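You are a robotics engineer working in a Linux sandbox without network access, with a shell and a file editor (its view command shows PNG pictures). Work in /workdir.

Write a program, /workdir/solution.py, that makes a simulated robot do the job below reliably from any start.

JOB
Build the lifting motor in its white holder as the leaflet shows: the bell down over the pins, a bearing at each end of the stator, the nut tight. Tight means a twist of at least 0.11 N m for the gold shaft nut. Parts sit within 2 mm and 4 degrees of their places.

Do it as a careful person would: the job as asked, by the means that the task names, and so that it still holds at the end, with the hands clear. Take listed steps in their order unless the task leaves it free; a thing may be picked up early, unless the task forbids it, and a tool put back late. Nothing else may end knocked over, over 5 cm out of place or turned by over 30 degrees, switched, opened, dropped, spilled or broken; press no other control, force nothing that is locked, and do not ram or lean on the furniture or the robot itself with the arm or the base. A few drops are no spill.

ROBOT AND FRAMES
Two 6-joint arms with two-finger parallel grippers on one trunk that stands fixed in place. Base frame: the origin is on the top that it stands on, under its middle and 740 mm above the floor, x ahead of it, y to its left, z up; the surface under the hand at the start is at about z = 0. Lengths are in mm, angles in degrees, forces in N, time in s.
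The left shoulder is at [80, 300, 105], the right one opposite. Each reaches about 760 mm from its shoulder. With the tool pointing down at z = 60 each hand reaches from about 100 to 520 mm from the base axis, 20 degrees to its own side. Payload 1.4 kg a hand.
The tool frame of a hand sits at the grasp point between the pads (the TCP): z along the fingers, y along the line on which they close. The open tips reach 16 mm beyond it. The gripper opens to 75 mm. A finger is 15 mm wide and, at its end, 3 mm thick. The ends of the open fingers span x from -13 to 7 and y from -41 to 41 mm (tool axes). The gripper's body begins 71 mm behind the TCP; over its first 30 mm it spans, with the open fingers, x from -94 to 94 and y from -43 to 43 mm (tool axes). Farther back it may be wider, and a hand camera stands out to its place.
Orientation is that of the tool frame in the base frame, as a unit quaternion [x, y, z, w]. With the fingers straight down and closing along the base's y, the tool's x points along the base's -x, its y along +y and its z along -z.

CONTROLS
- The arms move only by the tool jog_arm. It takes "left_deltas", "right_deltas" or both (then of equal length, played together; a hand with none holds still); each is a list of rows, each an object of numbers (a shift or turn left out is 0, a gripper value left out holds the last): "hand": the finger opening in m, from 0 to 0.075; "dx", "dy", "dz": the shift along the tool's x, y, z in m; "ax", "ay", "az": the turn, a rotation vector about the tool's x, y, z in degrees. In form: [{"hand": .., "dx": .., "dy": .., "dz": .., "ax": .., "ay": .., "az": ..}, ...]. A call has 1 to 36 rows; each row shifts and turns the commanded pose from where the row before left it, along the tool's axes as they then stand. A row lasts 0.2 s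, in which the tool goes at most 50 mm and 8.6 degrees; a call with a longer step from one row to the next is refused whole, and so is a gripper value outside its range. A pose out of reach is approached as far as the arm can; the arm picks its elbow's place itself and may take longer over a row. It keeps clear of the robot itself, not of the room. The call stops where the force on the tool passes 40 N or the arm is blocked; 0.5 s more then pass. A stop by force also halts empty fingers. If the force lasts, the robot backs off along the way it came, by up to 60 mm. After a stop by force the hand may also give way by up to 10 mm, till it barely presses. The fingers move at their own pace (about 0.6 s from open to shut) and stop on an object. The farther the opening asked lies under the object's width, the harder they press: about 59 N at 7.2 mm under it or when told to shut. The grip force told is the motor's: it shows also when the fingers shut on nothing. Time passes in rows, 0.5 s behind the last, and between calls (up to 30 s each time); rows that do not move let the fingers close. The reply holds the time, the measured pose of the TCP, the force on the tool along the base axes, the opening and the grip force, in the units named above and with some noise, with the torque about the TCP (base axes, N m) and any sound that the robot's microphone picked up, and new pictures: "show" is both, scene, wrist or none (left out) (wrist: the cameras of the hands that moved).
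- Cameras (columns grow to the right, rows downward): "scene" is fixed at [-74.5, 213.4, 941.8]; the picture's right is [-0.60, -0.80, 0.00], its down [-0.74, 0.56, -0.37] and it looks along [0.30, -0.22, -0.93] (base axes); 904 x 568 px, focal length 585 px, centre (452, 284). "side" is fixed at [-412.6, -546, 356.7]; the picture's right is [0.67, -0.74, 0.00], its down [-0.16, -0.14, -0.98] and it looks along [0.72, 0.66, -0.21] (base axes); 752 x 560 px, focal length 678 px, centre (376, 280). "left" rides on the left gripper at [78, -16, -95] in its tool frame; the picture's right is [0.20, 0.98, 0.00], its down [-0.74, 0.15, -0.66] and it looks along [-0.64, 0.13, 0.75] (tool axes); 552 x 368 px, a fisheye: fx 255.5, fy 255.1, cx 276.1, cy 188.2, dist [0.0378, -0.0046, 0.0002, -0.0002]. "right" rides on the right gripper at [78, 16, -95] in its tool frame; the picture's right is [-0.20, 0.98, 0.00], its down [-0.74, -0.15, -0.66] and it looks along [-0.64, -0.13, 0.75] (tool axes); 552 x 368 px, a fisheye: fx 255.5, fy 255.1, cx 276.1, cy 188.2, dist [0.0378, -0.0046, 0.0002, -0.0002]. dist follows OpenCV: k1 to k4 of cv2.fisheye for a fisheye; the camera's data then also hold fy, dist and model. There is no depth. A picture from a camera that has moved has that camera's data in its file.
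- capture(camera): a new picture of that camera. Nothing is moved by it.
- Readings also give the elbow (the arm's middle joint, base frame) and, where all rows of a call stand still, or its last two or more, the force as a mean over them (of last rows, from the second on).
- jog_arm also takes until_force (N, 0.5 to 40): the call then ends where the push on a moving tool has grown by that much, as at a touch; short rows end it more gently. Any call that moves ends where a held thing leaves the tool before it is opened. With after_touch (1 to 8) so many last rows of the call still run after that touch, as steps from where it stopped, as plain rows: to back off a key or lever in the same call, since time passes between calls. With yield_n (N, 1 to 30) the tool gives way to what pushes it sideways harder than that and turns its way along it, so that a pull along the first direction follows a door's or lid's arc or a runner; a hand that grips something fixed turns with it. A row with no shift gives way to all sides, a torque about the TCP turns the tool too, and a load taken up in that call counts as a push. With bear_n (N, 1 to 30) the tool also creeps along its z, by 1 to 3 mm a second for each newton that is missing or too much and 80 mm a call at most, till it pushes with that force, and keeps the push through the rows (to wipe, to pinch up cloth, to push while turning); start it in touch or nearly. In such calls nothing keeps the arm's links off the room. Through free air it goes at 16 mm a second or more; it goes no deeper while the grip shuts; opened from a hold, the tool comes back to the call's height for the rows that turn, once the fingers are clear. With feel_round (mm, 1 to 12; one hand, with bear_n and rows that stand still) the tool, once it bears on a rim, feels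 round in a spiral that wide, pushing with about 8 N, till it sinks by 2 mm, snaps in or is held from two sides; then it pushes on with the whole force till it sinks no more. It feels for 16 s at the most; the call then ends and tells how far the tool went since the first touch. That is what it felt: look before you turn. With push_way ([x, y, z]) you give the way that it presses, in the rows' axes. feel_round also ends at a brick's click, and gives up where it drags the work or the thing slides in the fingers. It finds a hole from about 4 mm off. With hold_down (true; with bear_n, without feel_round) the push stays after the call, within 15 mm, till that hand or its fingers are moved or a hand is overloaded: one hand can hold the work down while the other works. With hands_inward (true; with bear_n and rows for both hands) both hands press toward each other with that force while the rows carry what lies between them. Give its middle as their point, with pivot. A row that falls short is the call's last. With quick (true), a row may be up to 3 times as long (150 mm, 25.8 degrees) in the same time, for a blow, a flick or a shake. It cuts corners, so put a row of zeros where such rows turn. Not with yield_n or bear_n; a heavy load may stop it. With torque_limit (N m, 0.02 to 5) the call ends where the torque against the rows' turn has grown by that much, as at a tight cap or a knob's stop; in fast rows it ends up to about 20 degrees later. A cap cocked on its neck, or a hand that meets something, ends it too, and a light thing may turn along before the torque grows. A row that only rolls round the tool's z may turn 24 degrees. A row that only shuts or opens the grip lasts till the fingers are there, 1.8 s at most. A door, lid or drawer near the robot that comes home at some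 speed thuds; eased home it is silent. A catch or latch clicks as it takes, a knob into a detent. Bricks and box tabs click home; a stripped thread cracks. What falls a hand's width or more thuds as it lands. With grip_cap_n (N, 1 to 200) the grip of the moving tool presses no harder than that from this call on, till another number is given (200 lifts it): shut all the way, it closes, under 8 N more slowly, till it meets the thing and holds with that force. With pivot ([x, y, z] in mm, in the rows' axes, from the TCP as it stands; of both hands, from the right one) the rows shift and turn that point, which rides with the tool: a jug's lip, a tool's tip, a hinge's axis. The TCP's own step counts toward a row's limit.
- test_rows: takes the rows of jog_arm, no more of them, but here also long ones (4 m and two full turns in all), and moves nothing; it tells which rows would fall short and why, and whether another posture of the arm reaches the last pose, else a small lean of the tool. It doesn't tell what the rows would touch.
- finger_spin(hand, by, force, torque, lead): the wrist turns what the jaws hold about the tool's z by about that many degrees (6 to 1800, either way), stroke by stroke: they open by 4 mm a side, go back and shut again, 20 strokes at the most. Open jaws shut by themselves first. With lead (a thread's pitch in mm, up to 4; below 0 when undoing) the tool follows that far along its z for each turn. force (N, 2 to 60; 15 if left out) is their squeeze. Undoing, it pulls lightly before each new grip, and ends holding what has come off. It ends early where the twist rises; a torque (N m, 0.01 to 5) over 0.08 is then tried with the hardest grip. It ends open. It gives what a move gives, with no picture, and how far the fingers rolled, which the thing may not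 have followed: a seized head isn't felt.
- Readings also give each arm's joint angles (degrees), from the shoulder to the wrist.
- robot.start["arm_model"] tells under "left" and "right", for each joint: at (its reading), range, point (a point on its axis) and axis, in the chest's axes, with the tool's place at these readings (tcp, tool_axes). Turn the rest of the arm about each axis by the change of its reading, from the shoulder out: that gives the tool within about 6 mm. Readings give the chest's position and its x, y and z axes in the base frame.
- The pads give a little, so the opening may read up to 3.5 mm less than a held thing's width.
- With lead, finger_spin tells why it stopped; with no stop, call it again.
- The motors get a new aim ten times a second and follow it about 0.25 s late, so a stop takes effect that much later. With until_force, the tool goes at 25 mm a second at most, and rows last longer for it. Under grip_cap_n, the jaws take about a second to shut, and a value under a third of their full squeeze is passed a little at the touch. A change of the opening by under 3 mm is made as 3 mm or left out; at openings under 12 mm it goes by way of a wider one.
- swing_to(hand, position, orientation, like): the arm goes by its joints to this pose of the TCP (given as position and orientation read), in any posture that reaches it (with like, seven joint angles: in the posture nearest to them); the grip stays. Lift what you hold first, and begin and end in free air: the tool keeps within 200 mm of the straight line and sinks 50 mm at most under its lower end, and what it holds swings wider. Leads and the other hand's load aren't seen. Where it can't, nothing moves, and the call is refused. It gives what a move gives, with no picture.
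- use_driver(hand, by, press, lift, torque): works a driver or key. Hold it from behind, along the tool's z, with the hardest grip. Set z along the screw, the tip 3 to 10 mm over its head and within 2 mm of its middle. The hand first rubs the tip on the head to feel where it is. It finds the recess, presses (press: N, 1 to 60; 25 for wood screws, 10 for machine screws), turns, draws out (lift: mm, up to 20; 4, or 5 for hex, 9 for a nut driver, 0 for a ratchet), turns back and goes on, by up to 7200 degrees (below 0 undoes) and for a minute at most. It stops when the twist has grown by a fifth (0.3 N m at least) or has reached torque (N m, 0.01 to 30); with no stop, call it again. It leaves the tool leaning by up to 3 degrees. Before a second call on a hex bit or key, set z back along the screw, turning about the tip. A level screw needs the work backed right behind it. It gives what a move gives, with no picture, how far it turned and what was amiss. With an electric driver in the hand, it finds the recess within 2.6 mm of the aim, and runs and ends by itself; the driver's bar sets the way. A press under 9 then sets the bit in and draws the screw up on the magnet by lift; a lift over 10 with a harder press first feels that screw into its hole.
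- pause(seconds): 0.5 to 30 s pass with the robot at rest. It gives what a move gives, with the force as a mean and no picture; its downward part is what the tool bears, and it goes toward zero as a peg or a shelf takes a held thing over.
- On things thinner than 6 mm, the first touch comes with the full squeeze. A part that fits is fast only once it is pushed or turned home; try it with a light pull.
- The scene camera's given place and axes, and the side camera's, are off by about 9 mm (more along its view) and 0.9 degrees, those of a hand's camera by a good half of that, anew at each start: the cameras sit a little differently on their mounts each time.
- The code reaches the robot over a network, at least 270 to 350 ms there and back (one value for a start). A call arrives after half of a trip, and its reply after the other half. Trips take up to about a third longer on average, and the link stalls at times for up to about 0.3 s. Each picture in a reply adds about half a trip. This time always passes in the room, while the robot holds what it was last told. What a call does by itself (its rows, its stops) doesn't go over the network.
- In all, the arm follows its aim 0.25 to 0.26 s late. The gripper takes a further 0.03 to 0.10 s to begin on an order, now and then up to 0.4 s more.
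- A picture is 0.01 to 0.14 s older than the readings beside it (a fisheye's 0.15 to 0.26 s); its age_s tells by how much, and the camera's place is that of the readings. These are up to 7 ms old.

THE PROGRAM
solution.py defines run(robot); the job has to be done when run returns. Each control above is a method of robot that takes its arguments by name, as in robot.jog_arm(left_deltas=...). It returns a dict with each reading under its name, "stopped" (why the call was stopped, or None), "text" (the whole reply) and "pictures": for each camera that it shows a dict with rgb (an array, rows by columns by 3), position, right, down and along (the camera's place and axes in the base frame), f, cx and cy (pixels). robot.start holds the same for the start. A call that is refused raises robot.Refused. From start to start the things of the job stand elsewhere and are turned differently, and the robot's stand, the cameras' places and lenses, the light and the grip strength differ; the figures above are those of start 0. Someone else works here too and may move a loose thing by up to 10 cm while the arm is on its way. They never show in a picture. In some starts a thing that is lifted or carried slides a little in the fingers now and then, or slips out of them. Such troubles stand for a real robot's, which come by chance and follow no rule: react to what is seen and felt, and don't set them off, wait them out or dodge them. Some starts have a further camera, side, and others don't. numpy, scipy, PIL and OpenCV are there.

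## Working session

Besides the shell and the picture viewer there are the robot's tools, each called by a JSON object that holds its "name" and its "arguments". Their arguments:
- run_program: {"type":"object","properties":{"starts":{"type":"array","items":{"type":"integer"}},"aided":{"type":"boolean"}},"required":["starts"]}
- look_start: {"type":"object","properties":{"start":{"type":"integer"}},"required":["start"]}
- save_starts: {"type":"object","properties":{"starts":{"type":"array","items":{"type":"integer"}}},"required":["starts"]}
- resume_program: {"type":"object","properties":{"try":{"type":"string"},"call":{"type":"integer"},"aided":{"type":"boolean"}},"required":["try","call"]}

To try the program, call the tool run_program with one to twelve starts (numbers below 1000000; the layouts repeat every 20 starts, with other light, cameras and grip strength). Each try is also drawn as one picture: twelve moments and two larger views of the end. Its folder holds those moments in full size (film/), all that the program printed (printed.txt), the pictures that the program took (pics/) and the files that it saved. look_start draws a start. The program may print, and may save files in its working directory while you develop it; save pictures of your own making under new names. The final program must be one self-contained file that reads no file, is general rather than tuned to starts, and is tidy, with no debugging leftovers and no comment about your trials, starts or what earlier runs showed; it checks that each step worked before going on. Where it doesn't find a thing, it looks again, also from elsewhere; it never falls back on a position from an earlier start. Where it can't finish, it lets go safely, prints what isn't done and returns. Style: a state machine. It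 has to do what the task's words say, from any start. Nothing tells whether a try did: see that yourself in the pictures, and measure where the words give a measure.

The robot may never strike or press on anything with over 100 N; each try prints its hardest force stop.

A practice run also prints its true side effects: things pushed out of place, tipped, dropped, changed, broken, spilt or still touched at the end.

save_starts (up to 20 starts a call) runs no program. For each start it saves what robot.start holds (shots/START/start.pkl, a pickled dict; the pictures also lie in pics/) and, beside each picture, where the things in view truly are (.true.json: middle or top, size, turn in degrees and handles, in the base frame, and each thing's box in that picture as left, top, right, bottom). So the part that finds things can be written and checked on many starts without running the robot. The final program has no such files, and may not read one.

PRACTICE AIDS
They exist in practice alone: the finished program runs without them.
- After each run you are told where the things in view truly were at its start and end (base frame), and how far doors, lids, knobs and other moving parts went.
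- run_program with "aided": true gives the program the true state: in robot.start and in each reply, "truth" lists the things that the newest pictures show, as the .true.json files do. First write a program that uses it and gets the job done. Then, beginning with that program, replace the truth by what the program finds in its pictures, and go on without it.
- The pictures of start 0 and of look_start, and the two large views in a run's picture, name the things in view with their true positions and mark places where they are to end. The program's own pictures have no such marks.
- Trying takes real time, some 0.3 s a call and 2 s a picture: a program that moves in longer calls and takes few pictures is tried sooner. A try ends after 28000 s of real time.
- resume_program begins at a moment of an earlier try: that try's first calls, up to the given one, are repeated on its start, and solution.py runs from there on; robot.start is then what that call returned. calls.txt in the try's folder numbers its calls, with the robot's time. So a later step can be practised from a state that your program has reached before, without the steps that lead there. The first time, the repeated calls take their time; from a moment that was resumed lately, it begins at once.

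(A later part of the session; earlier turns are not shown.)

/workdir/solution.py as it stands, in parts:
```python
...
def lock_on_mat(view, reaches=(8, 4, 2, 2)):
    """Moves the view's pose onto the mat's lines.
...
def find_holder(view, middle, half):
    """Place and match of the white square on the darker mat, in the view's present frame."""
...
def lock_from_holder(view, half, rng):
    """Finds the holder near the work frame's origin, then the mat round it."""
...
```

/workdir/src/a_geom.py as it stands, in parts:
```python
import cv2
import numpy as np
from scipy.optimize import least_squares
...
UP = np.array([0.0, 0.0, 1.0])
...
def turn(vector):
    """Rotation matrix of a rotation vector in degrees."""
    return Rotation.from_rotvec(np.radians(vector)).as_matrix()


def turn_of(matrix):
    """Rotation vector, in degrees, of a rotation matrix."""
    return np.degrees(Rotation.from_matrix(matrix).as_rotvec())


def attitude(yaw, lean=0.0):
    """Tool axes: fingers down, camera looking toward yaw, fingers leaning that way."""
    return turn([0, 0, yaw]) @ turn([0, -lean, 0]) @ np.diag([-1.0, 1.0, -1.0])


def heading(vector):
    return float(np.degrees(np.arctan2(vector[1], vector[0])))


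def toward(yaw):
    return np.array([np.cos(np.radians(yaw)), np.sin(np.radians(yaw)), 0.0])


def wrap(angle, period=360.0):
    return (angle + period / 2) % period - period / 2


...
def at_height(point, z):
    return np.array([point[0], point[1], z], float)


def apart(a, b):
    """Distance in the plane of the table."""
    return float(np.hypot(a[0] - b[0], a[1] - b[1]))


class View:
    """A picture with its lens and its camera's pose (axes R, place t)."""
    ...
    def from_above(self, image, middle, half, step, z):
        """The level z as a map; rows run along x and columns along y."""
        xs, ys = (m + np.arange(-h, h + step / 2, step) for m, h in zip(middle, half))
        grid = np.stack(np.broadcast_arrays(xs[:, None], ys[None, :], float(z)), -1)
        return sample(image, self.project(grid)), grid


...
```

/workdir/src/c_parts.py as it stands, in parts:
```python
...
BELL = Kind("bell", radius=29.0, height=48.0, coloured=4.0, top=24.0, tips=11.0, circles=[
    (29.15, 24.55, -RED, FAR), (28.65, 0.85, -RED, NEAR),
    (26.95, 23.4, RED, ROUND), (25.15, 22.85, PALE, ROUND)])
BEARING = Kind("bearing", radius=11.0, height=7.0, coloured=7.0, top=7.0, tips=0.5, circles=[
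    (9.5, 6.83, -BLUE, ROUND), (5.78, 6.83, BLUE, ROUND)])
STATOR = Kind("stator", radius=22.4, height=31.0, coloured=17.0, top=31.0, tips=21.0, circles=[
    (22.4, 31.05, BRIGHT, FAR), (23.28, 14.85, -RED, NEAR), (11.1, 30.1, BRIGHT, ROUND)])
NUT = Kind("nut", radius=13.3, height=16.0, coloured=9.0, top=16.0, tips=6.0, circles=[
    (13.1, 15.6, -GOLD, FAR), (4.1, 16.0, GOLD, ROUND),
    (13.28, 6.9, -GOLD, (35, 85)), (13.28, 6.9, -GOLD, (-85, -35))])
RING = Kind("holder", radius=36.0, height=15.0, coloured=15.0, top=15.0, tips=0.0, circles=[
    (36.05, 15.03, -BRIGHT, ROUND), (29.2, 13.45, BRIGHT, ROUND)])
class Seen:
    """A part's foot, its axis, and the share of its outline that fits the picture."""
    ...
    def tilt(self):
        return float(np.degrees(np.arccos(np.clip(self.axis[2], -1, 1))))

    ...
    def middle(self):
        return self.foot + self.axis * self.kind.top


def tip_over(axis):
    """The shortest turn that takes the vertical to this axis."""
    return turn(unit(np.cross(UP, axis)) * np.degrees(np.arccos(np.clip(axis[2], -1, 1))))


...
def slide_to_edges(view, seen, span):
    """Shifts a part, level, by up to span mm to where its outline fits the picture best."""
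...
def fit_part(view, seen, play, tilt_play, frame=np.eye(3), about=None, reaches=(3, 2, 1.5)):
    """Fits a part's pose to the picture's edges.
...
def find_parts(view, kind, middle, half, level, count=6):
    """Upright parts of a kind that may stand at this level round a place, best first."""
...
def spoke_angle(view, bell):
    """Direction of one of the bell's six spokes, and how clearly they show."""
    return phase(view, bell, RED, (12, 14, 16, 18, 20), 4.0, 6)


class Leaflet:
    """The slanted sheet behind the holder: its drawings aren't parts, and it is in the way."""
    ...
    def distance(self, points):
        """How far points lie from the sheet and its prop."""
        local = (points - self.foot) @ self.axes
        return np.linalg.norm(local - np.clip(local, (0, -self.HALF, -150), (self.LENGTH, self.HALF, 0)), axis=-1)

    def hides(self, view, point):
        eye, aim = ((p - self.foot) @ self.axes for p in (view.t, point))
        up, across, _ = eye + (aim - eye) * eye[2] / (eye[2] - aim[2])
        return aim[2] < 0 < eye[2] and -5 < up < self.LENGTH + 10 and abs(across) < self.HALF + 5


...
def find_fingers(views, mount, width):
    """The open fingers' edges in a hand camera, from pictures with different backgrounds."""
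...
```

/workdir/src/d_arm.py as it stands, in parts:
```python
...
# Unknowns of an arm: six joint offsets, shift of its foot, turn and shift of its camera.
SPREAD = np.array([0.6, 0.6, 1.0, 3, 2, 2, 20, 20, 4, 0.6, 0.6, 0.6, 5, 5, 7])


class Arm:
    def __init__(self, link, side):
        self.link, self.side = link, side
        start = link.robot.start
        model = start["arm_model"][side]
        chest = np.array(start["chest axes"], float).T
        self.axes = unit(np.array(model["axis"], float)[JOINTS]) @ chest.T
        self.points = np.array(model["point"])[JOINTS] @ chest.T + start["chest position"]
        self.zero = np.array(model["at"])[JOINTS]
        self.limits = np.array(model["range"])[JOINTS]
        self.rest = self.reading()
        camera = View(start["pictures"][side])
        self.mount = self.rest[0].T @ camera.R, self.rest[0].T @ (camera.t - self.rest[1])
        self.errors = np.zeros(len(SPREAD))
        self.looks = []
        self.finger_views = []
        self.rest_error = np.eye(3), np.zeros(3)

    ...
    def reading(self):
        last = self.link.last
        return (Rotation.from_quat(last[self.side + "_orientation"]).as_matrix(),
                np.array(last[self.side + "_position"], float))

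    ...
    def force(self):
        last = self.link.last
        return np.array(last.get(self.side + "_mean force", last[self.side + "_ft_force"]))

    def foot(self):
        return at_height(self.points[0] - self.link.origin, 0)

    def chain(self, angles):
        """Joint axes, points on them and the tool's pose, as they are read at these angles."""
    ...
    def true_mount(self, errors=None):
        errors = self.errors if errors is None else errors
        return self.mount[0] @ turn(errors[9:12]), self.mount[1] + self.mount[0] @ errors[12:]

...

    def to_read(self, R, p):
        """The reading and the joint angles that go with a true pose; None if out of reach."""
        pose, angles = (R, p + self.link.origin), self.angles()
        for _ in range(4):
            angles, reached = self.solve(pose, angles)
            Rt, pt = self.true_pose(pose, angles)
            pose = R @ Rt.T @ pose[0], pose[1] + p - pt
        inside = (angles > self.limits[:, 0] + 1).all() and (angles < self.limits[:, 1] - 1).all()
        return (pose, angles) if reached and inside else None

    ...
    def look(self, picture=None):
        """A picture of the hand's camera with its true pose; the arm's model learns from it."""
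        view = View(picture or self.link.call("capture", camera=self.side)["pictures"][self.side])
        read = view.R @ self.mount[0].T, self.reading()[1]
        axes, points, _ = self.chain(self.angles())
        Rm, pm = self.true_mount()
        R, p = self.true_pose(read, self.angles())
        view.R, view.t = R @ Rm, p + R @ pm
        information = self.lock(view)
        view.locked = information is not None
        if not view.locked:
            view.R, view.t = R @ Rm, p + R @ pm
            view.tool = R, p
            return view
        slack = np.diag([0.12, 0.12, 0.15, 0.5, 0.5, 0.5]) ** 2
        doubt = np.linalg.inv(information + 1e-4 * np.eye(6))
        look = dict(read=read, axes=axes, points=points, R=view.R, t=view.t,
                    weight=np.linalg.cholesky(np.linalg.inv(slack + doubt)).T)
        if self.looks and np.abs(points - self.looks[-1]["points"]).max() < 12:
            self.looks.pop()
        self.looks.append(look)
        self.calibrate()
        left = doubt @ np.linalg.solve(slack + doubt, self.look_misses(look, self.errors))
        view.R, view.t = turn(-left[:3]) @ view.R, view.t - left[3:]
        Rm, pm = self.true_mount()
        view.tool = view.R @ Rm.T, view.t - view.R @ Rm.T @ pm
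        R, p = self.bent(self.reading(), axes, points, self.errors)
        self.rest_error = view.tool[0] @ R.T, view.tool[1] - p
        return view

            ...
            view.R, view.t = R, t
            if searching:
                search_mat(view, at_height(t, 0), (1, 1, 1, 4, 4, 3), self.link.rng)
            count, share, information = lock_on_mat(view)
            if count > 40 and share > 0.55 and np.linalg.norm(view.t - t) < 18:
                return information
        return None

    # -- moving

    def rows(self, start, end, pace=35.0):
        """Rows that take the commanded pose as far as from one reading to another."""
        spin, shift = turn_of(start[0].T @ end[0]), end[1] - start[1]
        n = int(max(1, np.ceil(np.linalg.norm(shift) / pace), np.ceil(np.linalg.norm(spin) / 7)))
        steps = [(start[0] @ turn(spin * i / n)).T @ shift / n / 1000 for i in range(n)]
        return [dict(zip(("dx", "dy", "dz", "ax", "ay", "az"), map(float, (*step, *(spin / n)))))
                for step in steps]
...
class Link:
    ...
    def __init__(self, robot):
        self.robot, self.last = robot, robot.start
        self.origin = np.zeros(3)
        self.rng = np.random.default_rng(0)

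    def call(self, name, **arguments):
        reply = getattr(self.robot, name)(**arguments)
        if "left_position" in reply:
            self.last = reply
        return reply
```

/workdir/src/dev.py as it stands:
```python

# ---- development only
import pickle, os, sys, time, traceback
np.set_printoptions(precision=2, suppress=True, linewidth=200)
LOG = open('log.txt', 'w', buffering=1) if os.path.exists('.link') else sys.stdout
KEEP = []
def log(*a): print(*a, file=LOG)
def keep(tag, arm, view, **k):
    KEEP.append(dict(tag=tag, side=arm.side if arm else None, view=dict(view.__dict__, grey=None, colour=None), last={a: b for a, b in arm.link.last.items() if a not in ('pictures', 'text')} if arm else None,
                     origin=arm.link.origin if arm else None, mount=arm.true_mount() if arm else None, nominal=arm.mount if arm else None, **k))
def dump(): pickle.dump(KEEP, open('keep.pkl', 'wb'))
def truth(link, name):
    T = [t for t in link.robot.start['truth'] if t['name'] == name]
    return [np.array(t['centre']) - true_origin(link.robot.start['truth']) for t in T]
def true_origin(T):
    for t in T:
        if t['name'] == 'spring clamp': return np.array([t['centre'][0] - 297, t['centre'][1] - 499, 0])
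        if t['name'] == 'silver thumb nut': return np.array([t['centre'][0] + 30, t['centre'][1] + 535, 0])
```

```bash
cd /workdir && python3 - <<'E'
s=open('src/d_arm.py').read()
a=s.index('    # -- moving')
s=s[:a]+'''    # -- finding a way

    def polar(self, R, p):
        """A pose as reach and bearing from the arm's foot, height, yaw from that bearing, lean."""
        bearing = heading(p - self.foot())
        return np.array([apart(p, self.foot()), bearing, p[2],
                         wrap(yaw_of(R) - bearing), np.degrees(np.arcsin(-R[2, 0]))])

    def from_polar(self, reach, bearing, z, yaw=0.0, lean=0.0):
        return attitude(bearing + yaw, lean), self.foot() + reach * toward(bearing) + z * UP

    def room(self, R, p):
        """The hand's clearance from the leaflet, the trunk and the arm's own foot."""
        centres, radii = p + HAND[:, :3] @ R.T, HAND[:, 3]
        leaflet = self.link.leaflet.distance(centres) if self.link.leaflet else np.inf
        posts = [np.linalg.norm((centres - post)[:, :2], axis=1) - 50 for post in (-self.link.origin, self.foot())]
        return np.array([(distance - radii).min() for distance in (leaflet, *posts)])

    def crowding(self, poses):
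        return max((np.clip((45, 25, 25) - self.room(*pose), 0, None) ** 2).sum() for pose in poses) / 100

    def way(self, end):
        """Poses along the least crowded of several arcs from here to a pose."""
        a, b = self.polar(*self.pose()), self.polar(*end)
        count = int(max(np.linalg.norm(end[1] - self.pose()[1]) / 50, abs(b - a)[3] / 20)) + 1
        arcs = [[self.from_polar(*(a + (b - a) * s - (inward * np.sin(np.pi * s), 0, 0, 0, 0)))
                 for s in np.arange(1, count) / count] + [end] for inward in (0, 40, -40, 80, 120)]
        return min(arcs, key=lambda arc: self.crowding(arc[:-1] or arc))

    def can_reach(self, poses):
        """Whether the hand gets to these poses in turn, with room and joint travel to spare."""
        if any(self.room(*pose)[0] < 5 or self.to_read(*pose, spare=4) is None for pose in poses):
            return False
        R, p = poses[-1]
        around = [(R, p + 6 * toward(angle) - 4 * UP) for angle in (0, 90, 180, 270)]
        rows = self.rows(self.way(poses[0]) + poses[1:] + around, whole=True)
        return "short" not in self.link.call("test_rows", **{self.side + "_deltas": rows})["text"]

    # -- moving

    def rows(self, poses, pace=30.0, whole=False):
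        """Rows that take the commanded pose as far as from the present reading through true poses."""
        rows, start = [], self.reading()
        for pose in poses:
            end = self.to_read(*pose)
            if end is None:
                if pose is poses[-1] and not whole:
                    raise Trouble(f"the {self.side} hand can't reach {np.round(pose[1])}")
                continue
            spin, shift = turn_of(start[0].T @ end[0]), end[1] - start[1]
            n = 1 if whole else int(max(np.linalg.norm(shift) / pace, np.linalg.norm(spin) / 7)) + 1
            rows += [row((start[0] @ turn(spin * i / n)).T @ shift / n, spin / n) for i in range(n)]
            start = end
        return rows

    def jog(self, rows, look=False, **options):
        """Plays rows; with look, it returns a view from where they end."""
        rows = rows + [{}] * 2 * look
        for first in range(0, len(rows), 36):
            last = look and first + 36 >= len(rows)
            reply = self.link.call("jog_arm", **{self.side + "_deltas": rows[first:first + 36]},
                                   **options, **({"show": "wrist"} if last else {}))
            if reply["stopped"]:
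                if "torque_limit" in options and "torque" in reply["stopped"]:
                    break
                raise Trouble(f"the {self.side} hand was {reply['stopped']}")
        return self.look(reply["pictures"].get(self.side)) if look else reply

    def move(self, R, p, pace=15.0, look=False):
        """Goes straight to a true pose."""
        return self.jog(self.rows([(R, p)], pace), look)

    def travel(self, R, p, look=False):
        return self.jog(self.rows(self.way((R, p))), look)

    def shift(self, vector, pace=4.0, look=False):
        """Moves the commanded pose, whether or not the tool can follow."""
        n = int(np.linalg.norm(vector) / pace) + 1
        return self.jog([row(vector @ self.pose()[0] / n)] * n, look)

    def settle(self, R, p, within=0.6):
        """Works against the joints' friction till the tool rests at a pose."""
        for _ in range(12):
            Rn, pn = self.pose()
            miss, spin = p - pn, turn_of(R @ Rn.T)
            if np.hypot(*miss[:2]) < within and abs(miss[2]) < 0.5 + within and np.linalg.norm(spin) < 1:
                return
            gain = 1.0 if np.linalg.norm(miss) > 6 else 0.7
            self.move(turn(gain * spin) @ Rn, pn + gain * miss)
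        if np.linalg.norm(p - self.pose()[1]) > 4:
            raise Trouble(f"the {self.side} hand doesn't get to {np.round(p)}")

    def rise(self, z, look=False):
        """Goes straight up to a height."""
        return self.shift(max(z - self.pose()[1][2], 0.0) * UP, 6, look)

    def open(self, width):
        if abs(self.width() - width) > 2:
            self.jog([{"hand": min(width, 75.0) / 1000}])

    def lead(self):
        """How far the command may lie beyond a touch for a light push: a long arm is softer."""
        return float(np.clip(6 * (apart(self.pose()[1], self.foot()) / 400) ** 2, 3.5, 7))


def row(shift, spin=(0, 0, 0)):
    return dict(zip(("dx", "dy", "dz", "ax", "ay", "az"), map(float, (*np.divide(shift, 1000), *spin))))


class Trouble(Exception):
    """A step did not work."""


class Link:
    """The robot, its newest readings, and the work frame's place in the base frame."""

    def __init__(self, robot):
        self.robot, self.last = robot, robot.start
        self.origin, self.leaflet = np.zeros(3), None
        self.rng = np.random.default_rng(0)

    def call(self, name, **arguments):
        try:
            reply = getattr(self.robot, name)(**arguments)
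        except self.robot.Refused as refusal:
            raise Trouble(f"{name} was refused: {refusal}") from refusal
        if "left_position" in reply:
            self.last = reply
        return reply

    def picture(self, camera):
        return self.call("capture", camera=camera)["pictures"][camera]
'''
s=s.replace('''    def to_read(self, R, p):
        """The reading and the joint angles that go with a true pose; None if out of reach."""''','''    def to_read(self, R, p, spare=0.0):
        """The reading that goes with a true pose; None if it is out of reach."""''')
s=s.replace('''        inside = (angles > self.limits[:, 0] + 1).all() and (angles < self.limits[:, 1] - 1).all()
        return (pose, angles) if reached and inside else None''','''        inside = (angles > self.limits[:, 0] + spare).all() and (angles < self.limits[:, 1] - spare).all()
        return pose if reached and inside else None''')
s=s.replace('''View(picture or self.link.call("capture", camera=self.side)["pictures"][self.side])''','''View(picture or self.link.picture(self.side))''')
s=s.replace('''5, 5, 7])
''','''5, 5, 7])
# Balls (x, y, z, radius) in the tool's axes round the fingers, the body, the wrist, the camera.
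HAND = np.array([(-10, 0, -5, 42), (-45, 0, -75, 66), (-45, 0, -160, 50), (85, 0, -105, 35)], float)
''')
open('src/d_arm.py','w').write(s)
s=open('src/a_geom.py').read()
s=s.replace('''def toward(yaw):''','''def yaw_of(R):
    return heading(np.cross(R[:, 1], UP))


def toward(yaw):''')
open('src/a_geom.py','w').write(s)
s=open('src/c_parts.py').read()
s=s.replace("top=7.0, tips=0.5","top=7.0, tips=1.5")
open('src/c_parts.py','w').write(s)
E
cat > src/e_hold.py <<'E'


# ---------------------------------------------------------------- a part in the fingers

PAD = np.array([0.0, 0.0, 11.0])   # the point of the pads, in the tool's axes, that grips
PAD_TO_TIP = 4.0


def grip_pose(part, yaw, lean, above=0.0):
    """The tool's pose that grips a standing part, or that far above it."""
    R = attitude(yaw, lean)
    z = max(part.foot[2] + part.kind.tips, 1.5 + 0.1 * lean) + PAD_TO_TIP + above
    return R, at_height(part.foot, z) - R @ PAD


class Hold:
    """Where a gripped part sits, in the axes of the hand's camera."""

    def __init__(self, arm, view, part, lean):
        self.arm, self.kind, self.lean, self.width = arm, part.kind, lean, arm.width()
        self.note(view, part)

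    def note(self, view, part):
        self.foot, self.axis = (part.foot - view.t) @ view.R, part.axis @ view.R

    def lost(self):
        return self.arm.width() < self.width - 4

    def watch(self, view):
        """The part as this view shows it; a slide in the fingers is noted."""
        if self.lost():
            raise Trouble(f"the {self.kind.name} slipped out of the fingers")
        expected = Seen(self.kind, view.t + view.R @ self.foot, view.R @ self.axis)
        still = fit_part(view, expected, (1, 1, 0.02), 0.02)
        moved = np.linalg.norm(still.foot - expected.foot)
        start = slide_to_edges(view, expected, 8)
        slid = fit_part(view, start, (4, 0.3, 4), (0.3, 8, 0.3), view.tool[0], expected)
        log('     watch', expected.foot, expected.axis[:2] * 57.3, 'still %.2f %.2f' % (moved, still.quality), 'slid', (slid.middle() - expected.middle()) @ view.tool[0], (np.cross(expected.axis, slid.axis) @ view.tool[0] * 57.3)[1].round(1), '%.2f' % slid.quality, self.arm.force(), self.arm.width())  #D
        keep('watch', self.arm, view, expected=expected.__dict__ | {'kind': self.kind.name})  #D
        if slid.quality > max(0.4, still.quality + (0.12 if moved < 0.6 else -0.05)):
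            log('     SLID')  #D
            self.note(view, slid)
            return slid
        return expected

    def pose_for(self, yaw, foot):
        """The tool's pose that holds the part upright with its foot there."""
        Rm, pm = self.arm.true_mount()
        R = attitude(yaw, self.lean)
        R = tip_over(R @ Rm @ self.axis).T @ R
        return R, foot - R @ (pm + Rm @ self.foot)
E
cat > src/f_job.py <<'E'


# ---------------------------------------------------------------- the job

class Step:
    """A step of the leaflet, with heights of the part's foot.

    It is carried at carry, meets the work at entry, is let go at release and rests at seat.
    """

    def __init__(self, text, kind, carry, entry, release, seat):
        self.text, self.kind = text, kind
        self.carry, self.entry, self.release, self.seat = carry, entry, release, seat


STEPS = [Step("the bell over the pins", BELL, carry=46, entry=15, release=8, seat=8),
         Step("the lower bearing", BEARING, carry=66, entry=56, release=17.5, seat=15),
         Step("the stator", STATOR, carry=66, entry=56, release=15, seat=15),
         Step("the upper bearing", BEARING, carry=66, entry=56, release=44.5, seat=40),
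         Step("the nut, tight", NUT, carry=66, entry=56, release=54.4, seat=47.7)]

TRAVEL_Z = 86.0            # TCP height at which the empty fingers clear all the parts
PEG_LEVEL = 20.0
SPOKE_PLACE = 30.0         # a spoke's direction when the spokes lie midway between the pins
PITCH = 1.25
TIGHT = 0.22               # twist to be read beyond the wrist's own friction, N m
LEANS = (0, 8, 15, 22, 28)
YAWS = np.arange(-100, 101, 20)
# Where a part that stands on something is moved to, in turn, to find its way in.
SEARCH = [np.zeros(3)] * 3 + [r * toward(a) for r, n in ((1.2, 6), (2.4, 10)) for a in np.arange(n) * 360 / n]


class Job:
    """The state machine: each state is a method that returns the next state."""

    def __init__(self, robot):
        self.link = Link(robot)
        self.arms = [Arm(self.link, side) for side in ("left", "right")]
        self.done, self.troubles = 0, 0
        self.axis = np.zeros(3)     # where the motor's axis meets the table
        self.scene = self.arm = self.part = self.hold = None
        self.rejected = []

    @property
    def step(self):
        return STEPS[self.done]

    def run(self):
        state = self.survey
        while state is not None:
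            log('%6.1f' % self.link.last['clock'], state.__name__, self.link.calls)  #D
            try:
                state = state()
            except Trouble as trouble:
                print(f"{state.__name__}: {trouble}")
                log('TROUBLE', trouble)  #D
                self.troubles += 1
                state = self.recover if self.troubles <= 6 else self.give_up if self.troubles <= 8 else None
        left = [step.text for step in STEPS[self.done:]]
        print("Not done: " + "; ".join(left) if left else "The motor is built and the nut is tight.")

    # -- helpers

    def park(self, arm):
        pose = arm.from_polar(190, 45 if arm.side == "left" else -45, 150)
        if np.linalg.norm(arm.pose()[1] - pose[1]) > 50:
            arm.rise(TRAVEL_Z)
            arm.travel(*pose)

    def take_turn(self, arm):
        """Clears the table for one arm."""
        for other in self.arms:
            if other is not arm:
                self.park(other)
        self.arm = arm

    def lookouts(self, bearings):
        """Brings each hand's camera, in turn, to places from which it overlooks the table."""
        for arm in self.arms:
            self.take_turn(arm)
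            for bearing in bearings:
                pose = arm.from_polar(190, -bearing if arm.side == "left" else bearing, 150)
                if arm.room(*pose)[0] > 10:
                    arm.travel(*pose)
                    yield arm

    def scene_view(self):
        view = View(self.link.picture("scene"))
        view.R, view.t = self.scene.R, self.scene.t
        lock_on_mat(view, (3, 2))
        self.scene = view
        return view

    def stance(self, arm, place, poses_at, yaws=None):
        """The handiest yaw at which an arm gets to poses_at(yaw), over a place; None if there is none."""
        bearing = heading(place - arm.foot())
        if apart(place, arm.foot()) > 600:
            return None
        yaws = bearing + YAWS if yaws is None else yaws
        ranked = sorted(yaws, key=lambda yaw: arm.crowding(poses_at(yaw)) + (wrap(yaw - bearing) / 60) ** 2)
        return next((yaw for yaw in ranked if arm.can_reach(poses_at(yaw))), None)

    def stroke(self, arm):
        """The yaws, from and to, of the widest good stroke on the nut; None if there is none."""
        nut, bearing = Seen(NUT, at_height(self.axis, STEPS[-1].seat)), heading(self.axis - arm.foot())
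        for width in (110, 80, 55):
            def poses_at(yaw):
                return [grip_pose(nut, yaw + width / 2, 0, 20)] + [
                    grip_pose(nut, yaw + width * share, 0, 8) for share in (0.5, 0.25, 0, -0.25, -0.5)]

            yaw = self.stance(arm, self.axis, poses_at, bearing + np.arange(-80, 81, 10))
            if yaw is not None:
                return yaw + width / 2, yaw - width / 2
        return None

    def free_spots(self):
        """Bare places of the mat that both hands reach, best first."""
        spots = []
        for x in (-20, 10, 40, 70):
            for y in (-150, -125, -100, 100, 125, 150, 175):
                colour = self.scene.from_above(self.scene.colour, (x, y), (36, 36), 3, 0)[0]
                spot = np.array([x, y, 0.0])
                reach = max(apart(spot, arm.foot()) for arm in self.arms)
                spots.append((np.abs(colour - 1).mean() + colour.std() + max(reach - 380, 0) / 500, spot))
        return [spot for _, spot in sorted(spots, key=lambda pair: pair[0])[:5]]

    def on_axis(self, view, kind, z):
        """A part on the shaft, looked for from its seat z upward."""
        fits = [fit_part(view, Seen(kind, at_height(self.axis, z + up)), (0.5, 0.5, 3), 3) for up in (0, 2.5, 5, 8)]
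        return max(fits, key=lambda seen: seen.quality)

    # -- states

    def survey(self):
        """Draws both arms back and finds the holder, the mat and the leaflet."""
        for arm in self.arms:
            self.park(arm)
        cameras = chain(["scene"] * 2, (arm.side for arm in self.lookouts((40, 60))))
        for camera in cameras:
            view = View(self.link.picture(camera))
            origin, _ = find_holder(view, (250, 0), (150, 250))
            view.t = view.t - origin
            if lock_from_holder(view, (10, 10), self.link.rng) is not None:
                self.link.origin, self.link.leaflet = origin, Leaflet(view)
                self.scene = View(self.link.picture("scene")) if camera != "scene" else view
                if camera != "scene":
                    self.scene.t = self.scene.t - origin
                return self.calibrate
        raise Trouble("the holder is nowhere to be seen")

    def calibrate(self):
        """Each arm looks at the mat in several postures to learn where its fingers truly are."""
        rings = []
        for arm in sorted(self.arms, key=lambda arm: -apart(arm.foot(), self.part_hint())):
            self.take_turn(arm)
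            reach, bearing = np.clip(apart(arm.foot(), self.axis) - 40, 190, 400), heading(-arm.foot())
            lean = 0 if reach < 350 else 12
            views = []
            for z, yaw, more in ((105, 0, 0), (105, -50, 0), (105, 50, 0), (90, 0, 15), (70, 0, 0)):
                pose = arm.from_polar(reach + more, bearing, z, yaw, lean + more)
                if arm.can_reach([pose]):
                    views.append(arm.travel(*pose, look=True))
            fingers = find_fingers(views, arm.mount, arm.width()) if views else None
            if fingers is None or sum(view.locked for view in views) < 2:
                raise Trouble(f"the {arm.side} hand's camera doesn't show its fingers and the mat")
            arm.finger_views = [fingers]
            arm.calibrate()
            ring = fit_part(views[-1], slide_to_edges(views[-1], Seen(RING, self.axis), 4), (3, 3, 0.1), 0.1)
            rings += [ring.foot] * (views[-1].locked and ring.quality > 0.5)
            log(arm.side, [v.locked for v in views], arm.errors, ring.foot, ring.quality)  #D
        if rings:
            self.axis = at_height(np.mean(rings, 0), 0)
        return self.find

    def part_hint(self):
        return self.axis

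    def find(self):
        """Finds the next part: in the scene camera's picture, else with the hands' cameras."""
        kind = self.step.kind
        for arm in self.arms:
            self.park(arm)
        table = np.array([270, 0, 0]) - self.link.origin
        views = chain((self.scene_view() for _ in range(2)), (arm.look() for arm in self.lookouts((0, 30, 60))))
        for view in views:
            found = [seen for level in ((PEG_LEVEL, 0) if kind in (BEARING, NUT) else (0,))
                     for seen in find_parts(view, kind, table, (270, 420), level, 12)
                     if seen.quality > 0.45 and self.is_loose(view, seen)]
            log('   found', [(s.foot.round(1), round(s.quality, 2)) for s in found])  #D
            if found:
                self.part = max(found, key=lambda seen: seen.quality)
                return self.plan
        self.rejected.clear()
        raise Trouble(f"no {kind.name} is to be seen")

    def is_loose(self, view, seen):
        posts = [(self.axis, 30), (-self.link.origin, 60)] + [(arm.foot(), 70) for arm in self.arms]
        posts += [(place, 15) for place in self.rejected]
        return (not self.link.leaflet.hides(view, seen.middle())
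                and all(apart(seen.foot, place) > radius for place, radius in posts))

    def plan(self):
        """Chooses the arm and its attitude; a part that no arm can both take and fit is passed on."""
        part, step = self.part, self.step
        arms = sorted(self.arms, key=lambda arm: max(apart(arm.foot(), p) for p in (part.foot, self.axis)))
        goals = [at_height(self.axis, step.release)] + self.free_spots()
        for goal in goals:
            self.passing = goal is not goals[0]
            for lean in LEANS[:1] if step.kind is NUT and not self.passing else LEANS:
                for arm in arms:
                    def poses_at(foot):
                        low = Seen(part.kind, foot)
                        return lambda yaw: [grip_pose(low, yaw, lean, max(step.carry, 66 - part.kind.tips) - foot[2] + 2),
                                            grip_pose(low, yaw, lean)]

                    yaw = self.stance(arm, part.foot, poses_at(part.foot))
                    if yaw is None:
                        continue
                    if step.kind is NUT and not self.passing:
                        fits = self.stroke(arm)
                    else:
                        fits = self.stance(arm, goal, poses_at(goal))
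                    if fits is not None:
                        log('   plan', arm.side, 'lean', lean, 'yaw', wrap(yaw - heading(part.foot - arm.foot())), fits, goal)  #D
                        self.take_turn(arm)
                        self.yaw, self.lean = yaw, lean
                        return self.approach
        self.rejected.append(part.foot)
        raise Trouble(f"the {part.kind.name} is out of reach")

    def approach(self):
        """Hovers over the part and looks at it from there: it may have been moved."""
        arm, kind = self.arm, self.part.kind
        R, p = grip_pose(self.part, self.yaw, self.lean)
        arm.open(2 * kind.radius + 22)
        view = arm.travel(R, at_height(p, TRAVEL_Z), look=True)
        keep('hover', arm, view)  #D
        levels = (PEG_LEVEL, 0) if kind in (BEARING, NUT) else (0,)
        found = [seen for level in levels for seen in find_parts(view, kind, self.part.foot, (130, 130), level)
                 if seen.quality > 0.5 and self.is_loose(view, seen)]
        log('   near', [(s.foot.round(1), round(s.quality, 2)) for s in found], view.locked)  #D
        if not found:
            self.rejected.append(self.part.foot)
            return self.find
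        best = max(found, key=lambda seen: seen.quality - min(apart(seen.foot, self.part.foot), 40) / 200)
        moved, self.part = apart(best.foot, self.part.foot), best
        return self.plan if moved > 15 else self.grip

    def grip(self):
        """Goes down round the part in two stages, looking each time, and shuts the fingers."""
        arm, part = self.arm, self.part
        kind = part.kind
        for above in (kind.top - kind.tips + 6, 0):
            arm.settle(*grip_pose(part, self.yaw, self.lean, above), within=1.5 if above else 0.6)
            view = arm.look()
            keep('pre', arm, view)  #D
            part = fit_part(view, slide_to_edges(view, part, 3), (3, 3, 0.1), 0.2)
            log('   pre', part.foot, part.quality, view.tool[1] - grip_pose(part, self.yaw, self.lean, above)[1], view.locked)  #D
            if part.quality < 0.45:
                raise Trouble(f"the {kind.name} is no longer between the fingers")
        arm.settle(*grip_pose(part, self.yaw, self.lean), within=0.7)
        view = arm.jog([{"hand": 0.0}], look=True)
        keep('grip', arm, view)  #D
        part = fit_part(view, slide_to_edges(view, part, 3), (3, 3, 0.05), 0.1)
        log('   gripped', part.foot, part.quality, arm.width(), view.tool[1])  #D
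        if not -4.5 < arm.width() - 2 * kind.radius < 1.5 or part.quality < 0.4:
            raise Trouble(f"the fingers didn't shut on the {kind.name}")
        self.hold, self.part = Hold(arm, view, part, self.lean), part
        return self.lift

    def lift(self):
        arm, hold = self.arm, self.hold
        rise = self.step.carry - self.part.foot[2]
        hold.watch(arm.shift(14 * UP, 3, look=True))
        self.part = hold.watch(arm.shift((rise - 14) * UP, 6, look=True))
        if hold.kind is BELL:
            self.spoke = wrap(spoke_angle(arm.view, self.part)[0] - yaw_of(arm.pose()[0]), 60)
        return self.set_down if self.passing else self.carry

    def carry(self):
        """Brings the part over the holder, turned as it has to go on."""
        arm, hold, step = self.arm, self.hold, self.step
        over, seated = at_height(self.axis, step.carry), at_height(self.axis, step.release)
        if hold.kind is NUT:
            self.strokes = self.stroke(arm)
            self.yaw = self.strokes and self.strokes[0]
        else:
            yaws = SPOKE_PLACE - self.spoke + np.arange(0, 360, 60) if hold.kind is BELL else None
            self.yaw = self.stance(arm, self.axis, lambda yaw: [hold.pose_for(yaw, p) for p in (over, seated)], yaws)
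        if self.yaw is None:
            raise Trouble(f"the {hold.kind.name} can't be held upright over the holder")
        hold.watch(arm.travel(*hold.pose_for(self.yaw, over), look=True))
        return self.align

    def align(self):
        """Holds the part upright just over its way in, by the pictures."""
        arm, hold = self.arm, self.hold
        for above in (7, 3, 3, 3):
            arm.settle(*hold.pose_for(self.yaw, at_height(self.axis, self.step.entry + above)), within=0.1 + above / 8)
            view = arm.look()
            self.part = hold.watch(view)
            if hold.kind is BELL:
                off = wrap(SPOKE_PLACE - spoke_angle(view, self.part)[0], 60)
                log('   spokes off', off)  #D
                self.yaw += off * (abs(off) > 4)
            if above < 5 and apart(self.part.foot, self.axis) < 0.7 and self.part.tilt() < 1:
                break
        return self.lower

    def lower(self):
        """Lowers the part with a light push; where it stands on something, it is moved about."""
        arm, hold, step = self.arm, self.hold, self.step
        part, push, stuck = self.part, 0.0, 0
        while True:
            gap, entered = part.foot[2] - step.release, part.foot[2] < step.entry - 3
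            pressed = push > 0.6 * arm.lead()
            if hold.kind is NUT:
                home = pressed and gap < 0.7 and apart(part.foot, self.axis) < 1.2
            else:
                home = gap < 0.5 or (pressed and gap < 1.5)
            if home:
                break
            if stuck == len(SEARCH):
                arm.shift(push * UP)
                raise Trouble(f"the {hold.kind.name} doesn't go down past {part.foot[2]:.0f} mm")
            descent = max(0.0, min(gap + arm.lead(), 10 if entered and not stuck else arm.lead()) - push)
            aside = at_height(self.axis + SEARCH[stuck] - part.foot, 0) * (1.5 if stuck else 0.5)
            before = arm.pose()[1][2]
            part = hold.watch(arm.shift(aside - descent * UP, 2.5, look=True))
            sunk = before - arm.pose()[1][2]
            push += descent - sunk
            stuck = stuck + 1 if sunk < 1 and push > 0.6 * arm.lead() else 0
            log('   lower %.1f push %.1f stuck %d' % (descent, push, stuck))  #D
        self.push, self.part = max(push, 0.0), part
        self.free_twists, self.turned = [], 0.0
        return self.screw if hold.kind is NUT else self.release

    def let_go(self):
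        """Eases the push, opens the fingers a little and draws them straight up."""
        arm, hold = self.arm, self.hold
        arm.shift(max(self.push - 1.5, 0.0) * UP)
        self.hold = None
        arm.open(hold.width + (7 if hold.kind is BEARING else 14))
        return arm.rise(TRAVEL_Z, look=True)

    def release(self):
        self.let_go()
        return self.check

    def check(self):
        """Sees that the part sits at its height, upright."""
        arm, step = self.arm, self.step
        part = self.on_axis(arm.view, step.kind, step.seat)
        keep('check', arm, arm.view)  #D
        log('   CHECK', part.foot, part.axis[:2] * 57.3, part.quality, part.foot[2] - step.seat)  #D
        if part.quality < 0.4:
            raise Trouble(f"the {step.kind.name} isn't on the holder's axis")
        if part.foot[2] > step.seat + 1.8:
            self.part = part
            return self.press_home
        if step.kind is BELL:
            self.axis = at_height(fit_part(arm.view, Seen(BELL, at_height(self.axis, step.seat)), (2, 2, 0.05), 0.1).foot, 0)
            log('   axis', self.axis)  #D
        self.done, self.troubles = self.done + 1, 0
        self.rejected.clear()
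        return self.find if self.done < len(STEPS) else self.clear

    def press_home(self):
        """Pushes a part that hangs high down with the fingertips, one on each side of the shaft."""
        arm, step = self.arm, self.step
        self.troubles += 1
        if self.troubles > 4:
            raise Trouble(f"the {step.kind.name} doesn't go home")
        R = attitude(self.yaw, self.lean)
        arm.open({BELL: 52, STATOR: 28}.get(step.kind, 13))
        high = self.part.foot[2] + step.kind.top + PAD_TO_TIP
        arm.settle(R, at_height(self.axis, max(high, step.entry + PAD_TO_TIP) + 4) - R @ PAD)
        depth = arm.pose()[1][2] + (R @ PAD)[2] - (step.seat + step.kind.top + PAD_TO_TIP) + arm.lead()
        arm.shift(-depth * UP, 2)
        arm.jog([row(0.8 * toward(a)) for a in range(0, 720, 30)])
        arm.shift(depth * UP)
        arm.rise(TRAVEL_Z, look=True)
        return self.check

    def screw(self):
        """One stroke on the nut, with a light push."""
        arm = self.arm
        start, end = self.strokes
        R, p = arm.pose()
        yaws = np.linspace(0, wrap(end - yaw_of(R)), 5)[1:]
        poses = [(turn([0, 0, yaw]) @ R, p + yaw / 360 * PITCH * UP) for yaw in yaws]
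        reply = arm.jog(arm.rows(poses), torque_limit=0.15)
        self.turned += wrap(yaw_of(R) - yaw_of(arm.pose()[0]))
        log('   stroke', self.turned, arm.pose()[1], arm.twist(), arm.force(), reply['stopped'])  #D
        if reply["stopped"]:
            self.push = 0.0
            return self.tighten
        self.free_twists.append(arm.twist())
        return self.regrip

    def regrip(self):
        """Opens, rolls back, sees how far the nut has come, and takes it again."""
        arm, step = self.arm, self.step
        arm.shift(max(self.push - 1.5, 0.0) * UP)
        self.hold, self.push = None, 0.0
        arm.open(2 * NUT.radius + 11)
        here = yaw_of(arm.pose()[0])
        poses = [grip_pose(self.part, here + share * wrap(self.strokes[0] - here), 0) for share in (0.25, 0.5, 0.75, 1)]
        view = arm.jog(arm.rows(poses), look=True)
        keep('nut', arm, view)  #D
        nut = self.on_axis(view, NUT, max(self.part.foot[2] - 2, step.seat))
        log('   nut', nut.foot, nut.axis[:2] * 57.3, nut.quality, view.tool[1] - poses[-1][1], view.locked)  #D
        if nut.quality < 0.35:
            raise Trouble("the nut isn't on the shaft")
        if self.turned > 4500:
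            raise Trouble("the nut turns without getting tight")
        self.part = Seen(NUT, at_height(self.axis, nut.foot[2]))
        arm.settle(*grip_pose(self.part, self.strokes[0], 0), within=1.0)
        arm.jog([{"hand": 0.0}])
        if nut.foot[2] > step.release - 1.2:
            self.push = 0.6 * arm.lead()
            arm.shift(-self.push * UP)
        return self.screw

    def tighten(self):
        """Turns on in small steps, reading the twist at rest after each."""
        arm = self.arm
        friction = np.median(self.free_twists) if self.free_twists else 0.1
        high = 0
        while high < 2:
            if wrap(yaw_of(arm.pose()[0]) - self.strokes[1]) < 0:
                return self.regrip
            arm.jog([row((0, 0, 0), (0, 0, 1.2)), {}, {}])
            self.turned += 1.2
            high = high + 1 if arm.twist() - friction >= TIGHT else 0
            log('   twist', arm.twist(), friction, yaw_of(arm.pose()[0]))  #D
        print(f"The nut takes a twist of {arm.twist() - friction:.2f} N m.")
        arm.jog([row((0, 0, 0), (0, 0, -1.5))])
        arm.open(2 * NUT.radius + 14)
        self.hold = None
        arm.rise(TRAVEL_Z + 4, look=True)
        return self.check

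    def set_down(self):
        """Stands the held part on a bare place of the mat."""
        arm, hold = self.arm, self.hold
        arm.rise(hold.pose_for(0, self.step.carry * UP)[1][2])
        for spot in self.free_spots():
            over = at_height(spot, self.step.carry)
            yaw = self.stance(arm, spot, lambda yaw: [hold.pose_for(yaw, p) for p in (over, spot)])
            if yaw is not None:
                hold.watch(arm.travel(*hold.pose_for(yaw, over), look=True))
                hold.watch(arm.move(*hold.pose_for(yaw, spot + 10 * UP), look=True))
                arm.settle(*hold.pose_for(yaw, spot + 3 * UP), within=1.5)
                self.push = arm.lead()
                arm.shift(-(3 + self.push) * UP, 2)
                break
        else:
            self.push = 0.0
            arm.shift((hold.pose_for(0, np.zeros(3))[1][2] - arm.pose()[1][2]) * UP, until_force=8)
        self.let_go()
        return self.find

    def recover(self):
        """Gets the hand free, with nothing in it, and starts the step again."""
        if self.hold and not self.hold.lost():
            return self.set_down
        self.hold = None
        if self.arm:
            self.arm.open(max(self.arm.width() + 7, 20) if self.arm.width() < 68 else 75)
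            self.arm.rise(TRAVEL_Z)
        if self.scene is None:
            return self.survey
        return self.find if all(arm.finger_views for arm in self.arms) else self.calibrate

    def give_up(self):
        if self.hold and not self.hold.lost():
            self.set_down()
        return self.clear

    def clear(self):
        for arm in self.arms:
            self.park(arm)


def run(robot):
    Job(robot).run()
E
python3 - <<'E'
s=open('/workdir/src/d_arm.py').read()
s=s.replace('''    def foot(self):''','''    def twist(self):
        """The torque against a clockwise turn."""
        return self.link.last[self.side + "_ft_torque"][2]

    def foot(self):''')
s=s.replace("        view = View(picture or self.link.picture(self.side))","        self.view = view = View(picture or self.link.picture(self.side))")
s=s.replace("        self.looks = []\n","        self.looks, self.view = [], None\n")
s=s.replace('''        self.rng = np.random.default_rng(0)

    def call(self, name, **arguments):
''','''        self.rng = np.random.default_rng(0)
        self.calls = 0  #D

    def call(self, name, **arguments):
        self.calls += 1  #D
''')
open('/workdir/src/d_arm.py','w').write(s)
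s=open('/workdir/src/a_geom.py').read()
s=s.replace("import cv2\n","from itertools import chain\n\nimport cv2\n",1)
open('/workdir/src/a_geom.py','w').write(s)
E
cat > build.sh <<'E'
#!/bin/bash
# build.sh dev [extra] | final
cd /workdir
if [ "$1" = final ]; then cat src/[a-y]_*.py | grep -v '#D$' > solution.py; else cat src/[a-y]_*.py src/dev.py src/z_wrap.py $2 > solution.py; fi
python3 -m py_compile solution.py
E
cat > src/z_wrap.py <<'E'


_run = run
def run(robot):
    try: _run(robot)
    except Exception: traceback.print_exc(); log(traceback.format_exc())
    dump()
E
./build.sh dev
```

```text
(no output)
```

{"name": "run_program", "arguments": {"starts": [0]}}

```text
start 0: the program ran to its end; ended at 794 s after 447 calls; force stops 0; side effects: none; picture: runs/015_start0/film.png
truly, at the start (base frame, mm): red motor bell middle [126.0, 89.0, 24.0], turned 170.0 degrees; ball bearing middle [300.0, 207.0, 24.0], turned -81.0 degrees; wound stator middle [239.0, -194.0, 16.0], turned 83.0 degrees; ball bearing middle [317.0, 108.0, 24.0], turned -81.0 degrees; gold shaft nut middle [308.0, 158.0, 28.0], turned 99.0 degrees; leaflet middle [531.0, -169.0, 133.0], turned -105.0 degrees; bearing peg board middle [308.0, 158.0, 13.0], turned -81.0 degrees; spring clamp middle [531.0, 439.0, 13.0], turned 125.0 degrees; green cell middle [284.0, -461.0, 41.0], turned 90.0 degrees; green cell middle [284.0, -507.0, 41.0], turned 90.0 degrees; wooden cell rack middle [284.0, -530.0, 15.0], turned -90.0 degrees; green cell middle [284.0, -553.0, 41.0], turned 90.0 degrees; green cell middle [284.0, -599.0, 41.0], turned 90.0 degrees; silver thumb nut middle [204.0, -595.0, 8.0], turned 90.0 degrees
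truly, at the end (base frame, mm): red motor bell middle [234.0, -60.0, 32.0], turned 136.0 degrees; ball bearing middle [234.0, -60.0, 19.0], turned -140.0 degrees; wound stator middle [234.0, -60.0, 31.0], turned 88.0 degrees; ball bearing middle [234.0, -60.0, 43.0], turned -129.0 degrees; gold shaft nut middle [234.0, -60.0, 56.0], turned 108.0 degrees; green cell middle [284.0, -461.0, 41.0], turned 90.0 degrees; green cell middle [284.0, -507.0, 41.0], turned 90.0 degrees; green cell middle [284.0, -553.0, 41.0], turned 90.0 degrees; wooden cell rack middle [284.0, -530.0, 15.0], turned -90.0 degrees; silver thumb nut middle [204.0, -595.0, 8.0], turned 90.0 degrees; green cell middle [284.0, -599.0, 41.0], turned 90.0 degrees; bearing peg board middle [308.0, 158.0, 13.0], turned -81.0 degrees; spring clamp middle [531.0, 439.0, 13.0], turned 125.0 degrees; leaflet middle [531.0, -169.0, 133.0], turned -105.0 degrees
lower: the bearing doesn't go down past 47 mm
The nut takes a twist of 0.34 N m.
The motor is built and the nut is tight.
```

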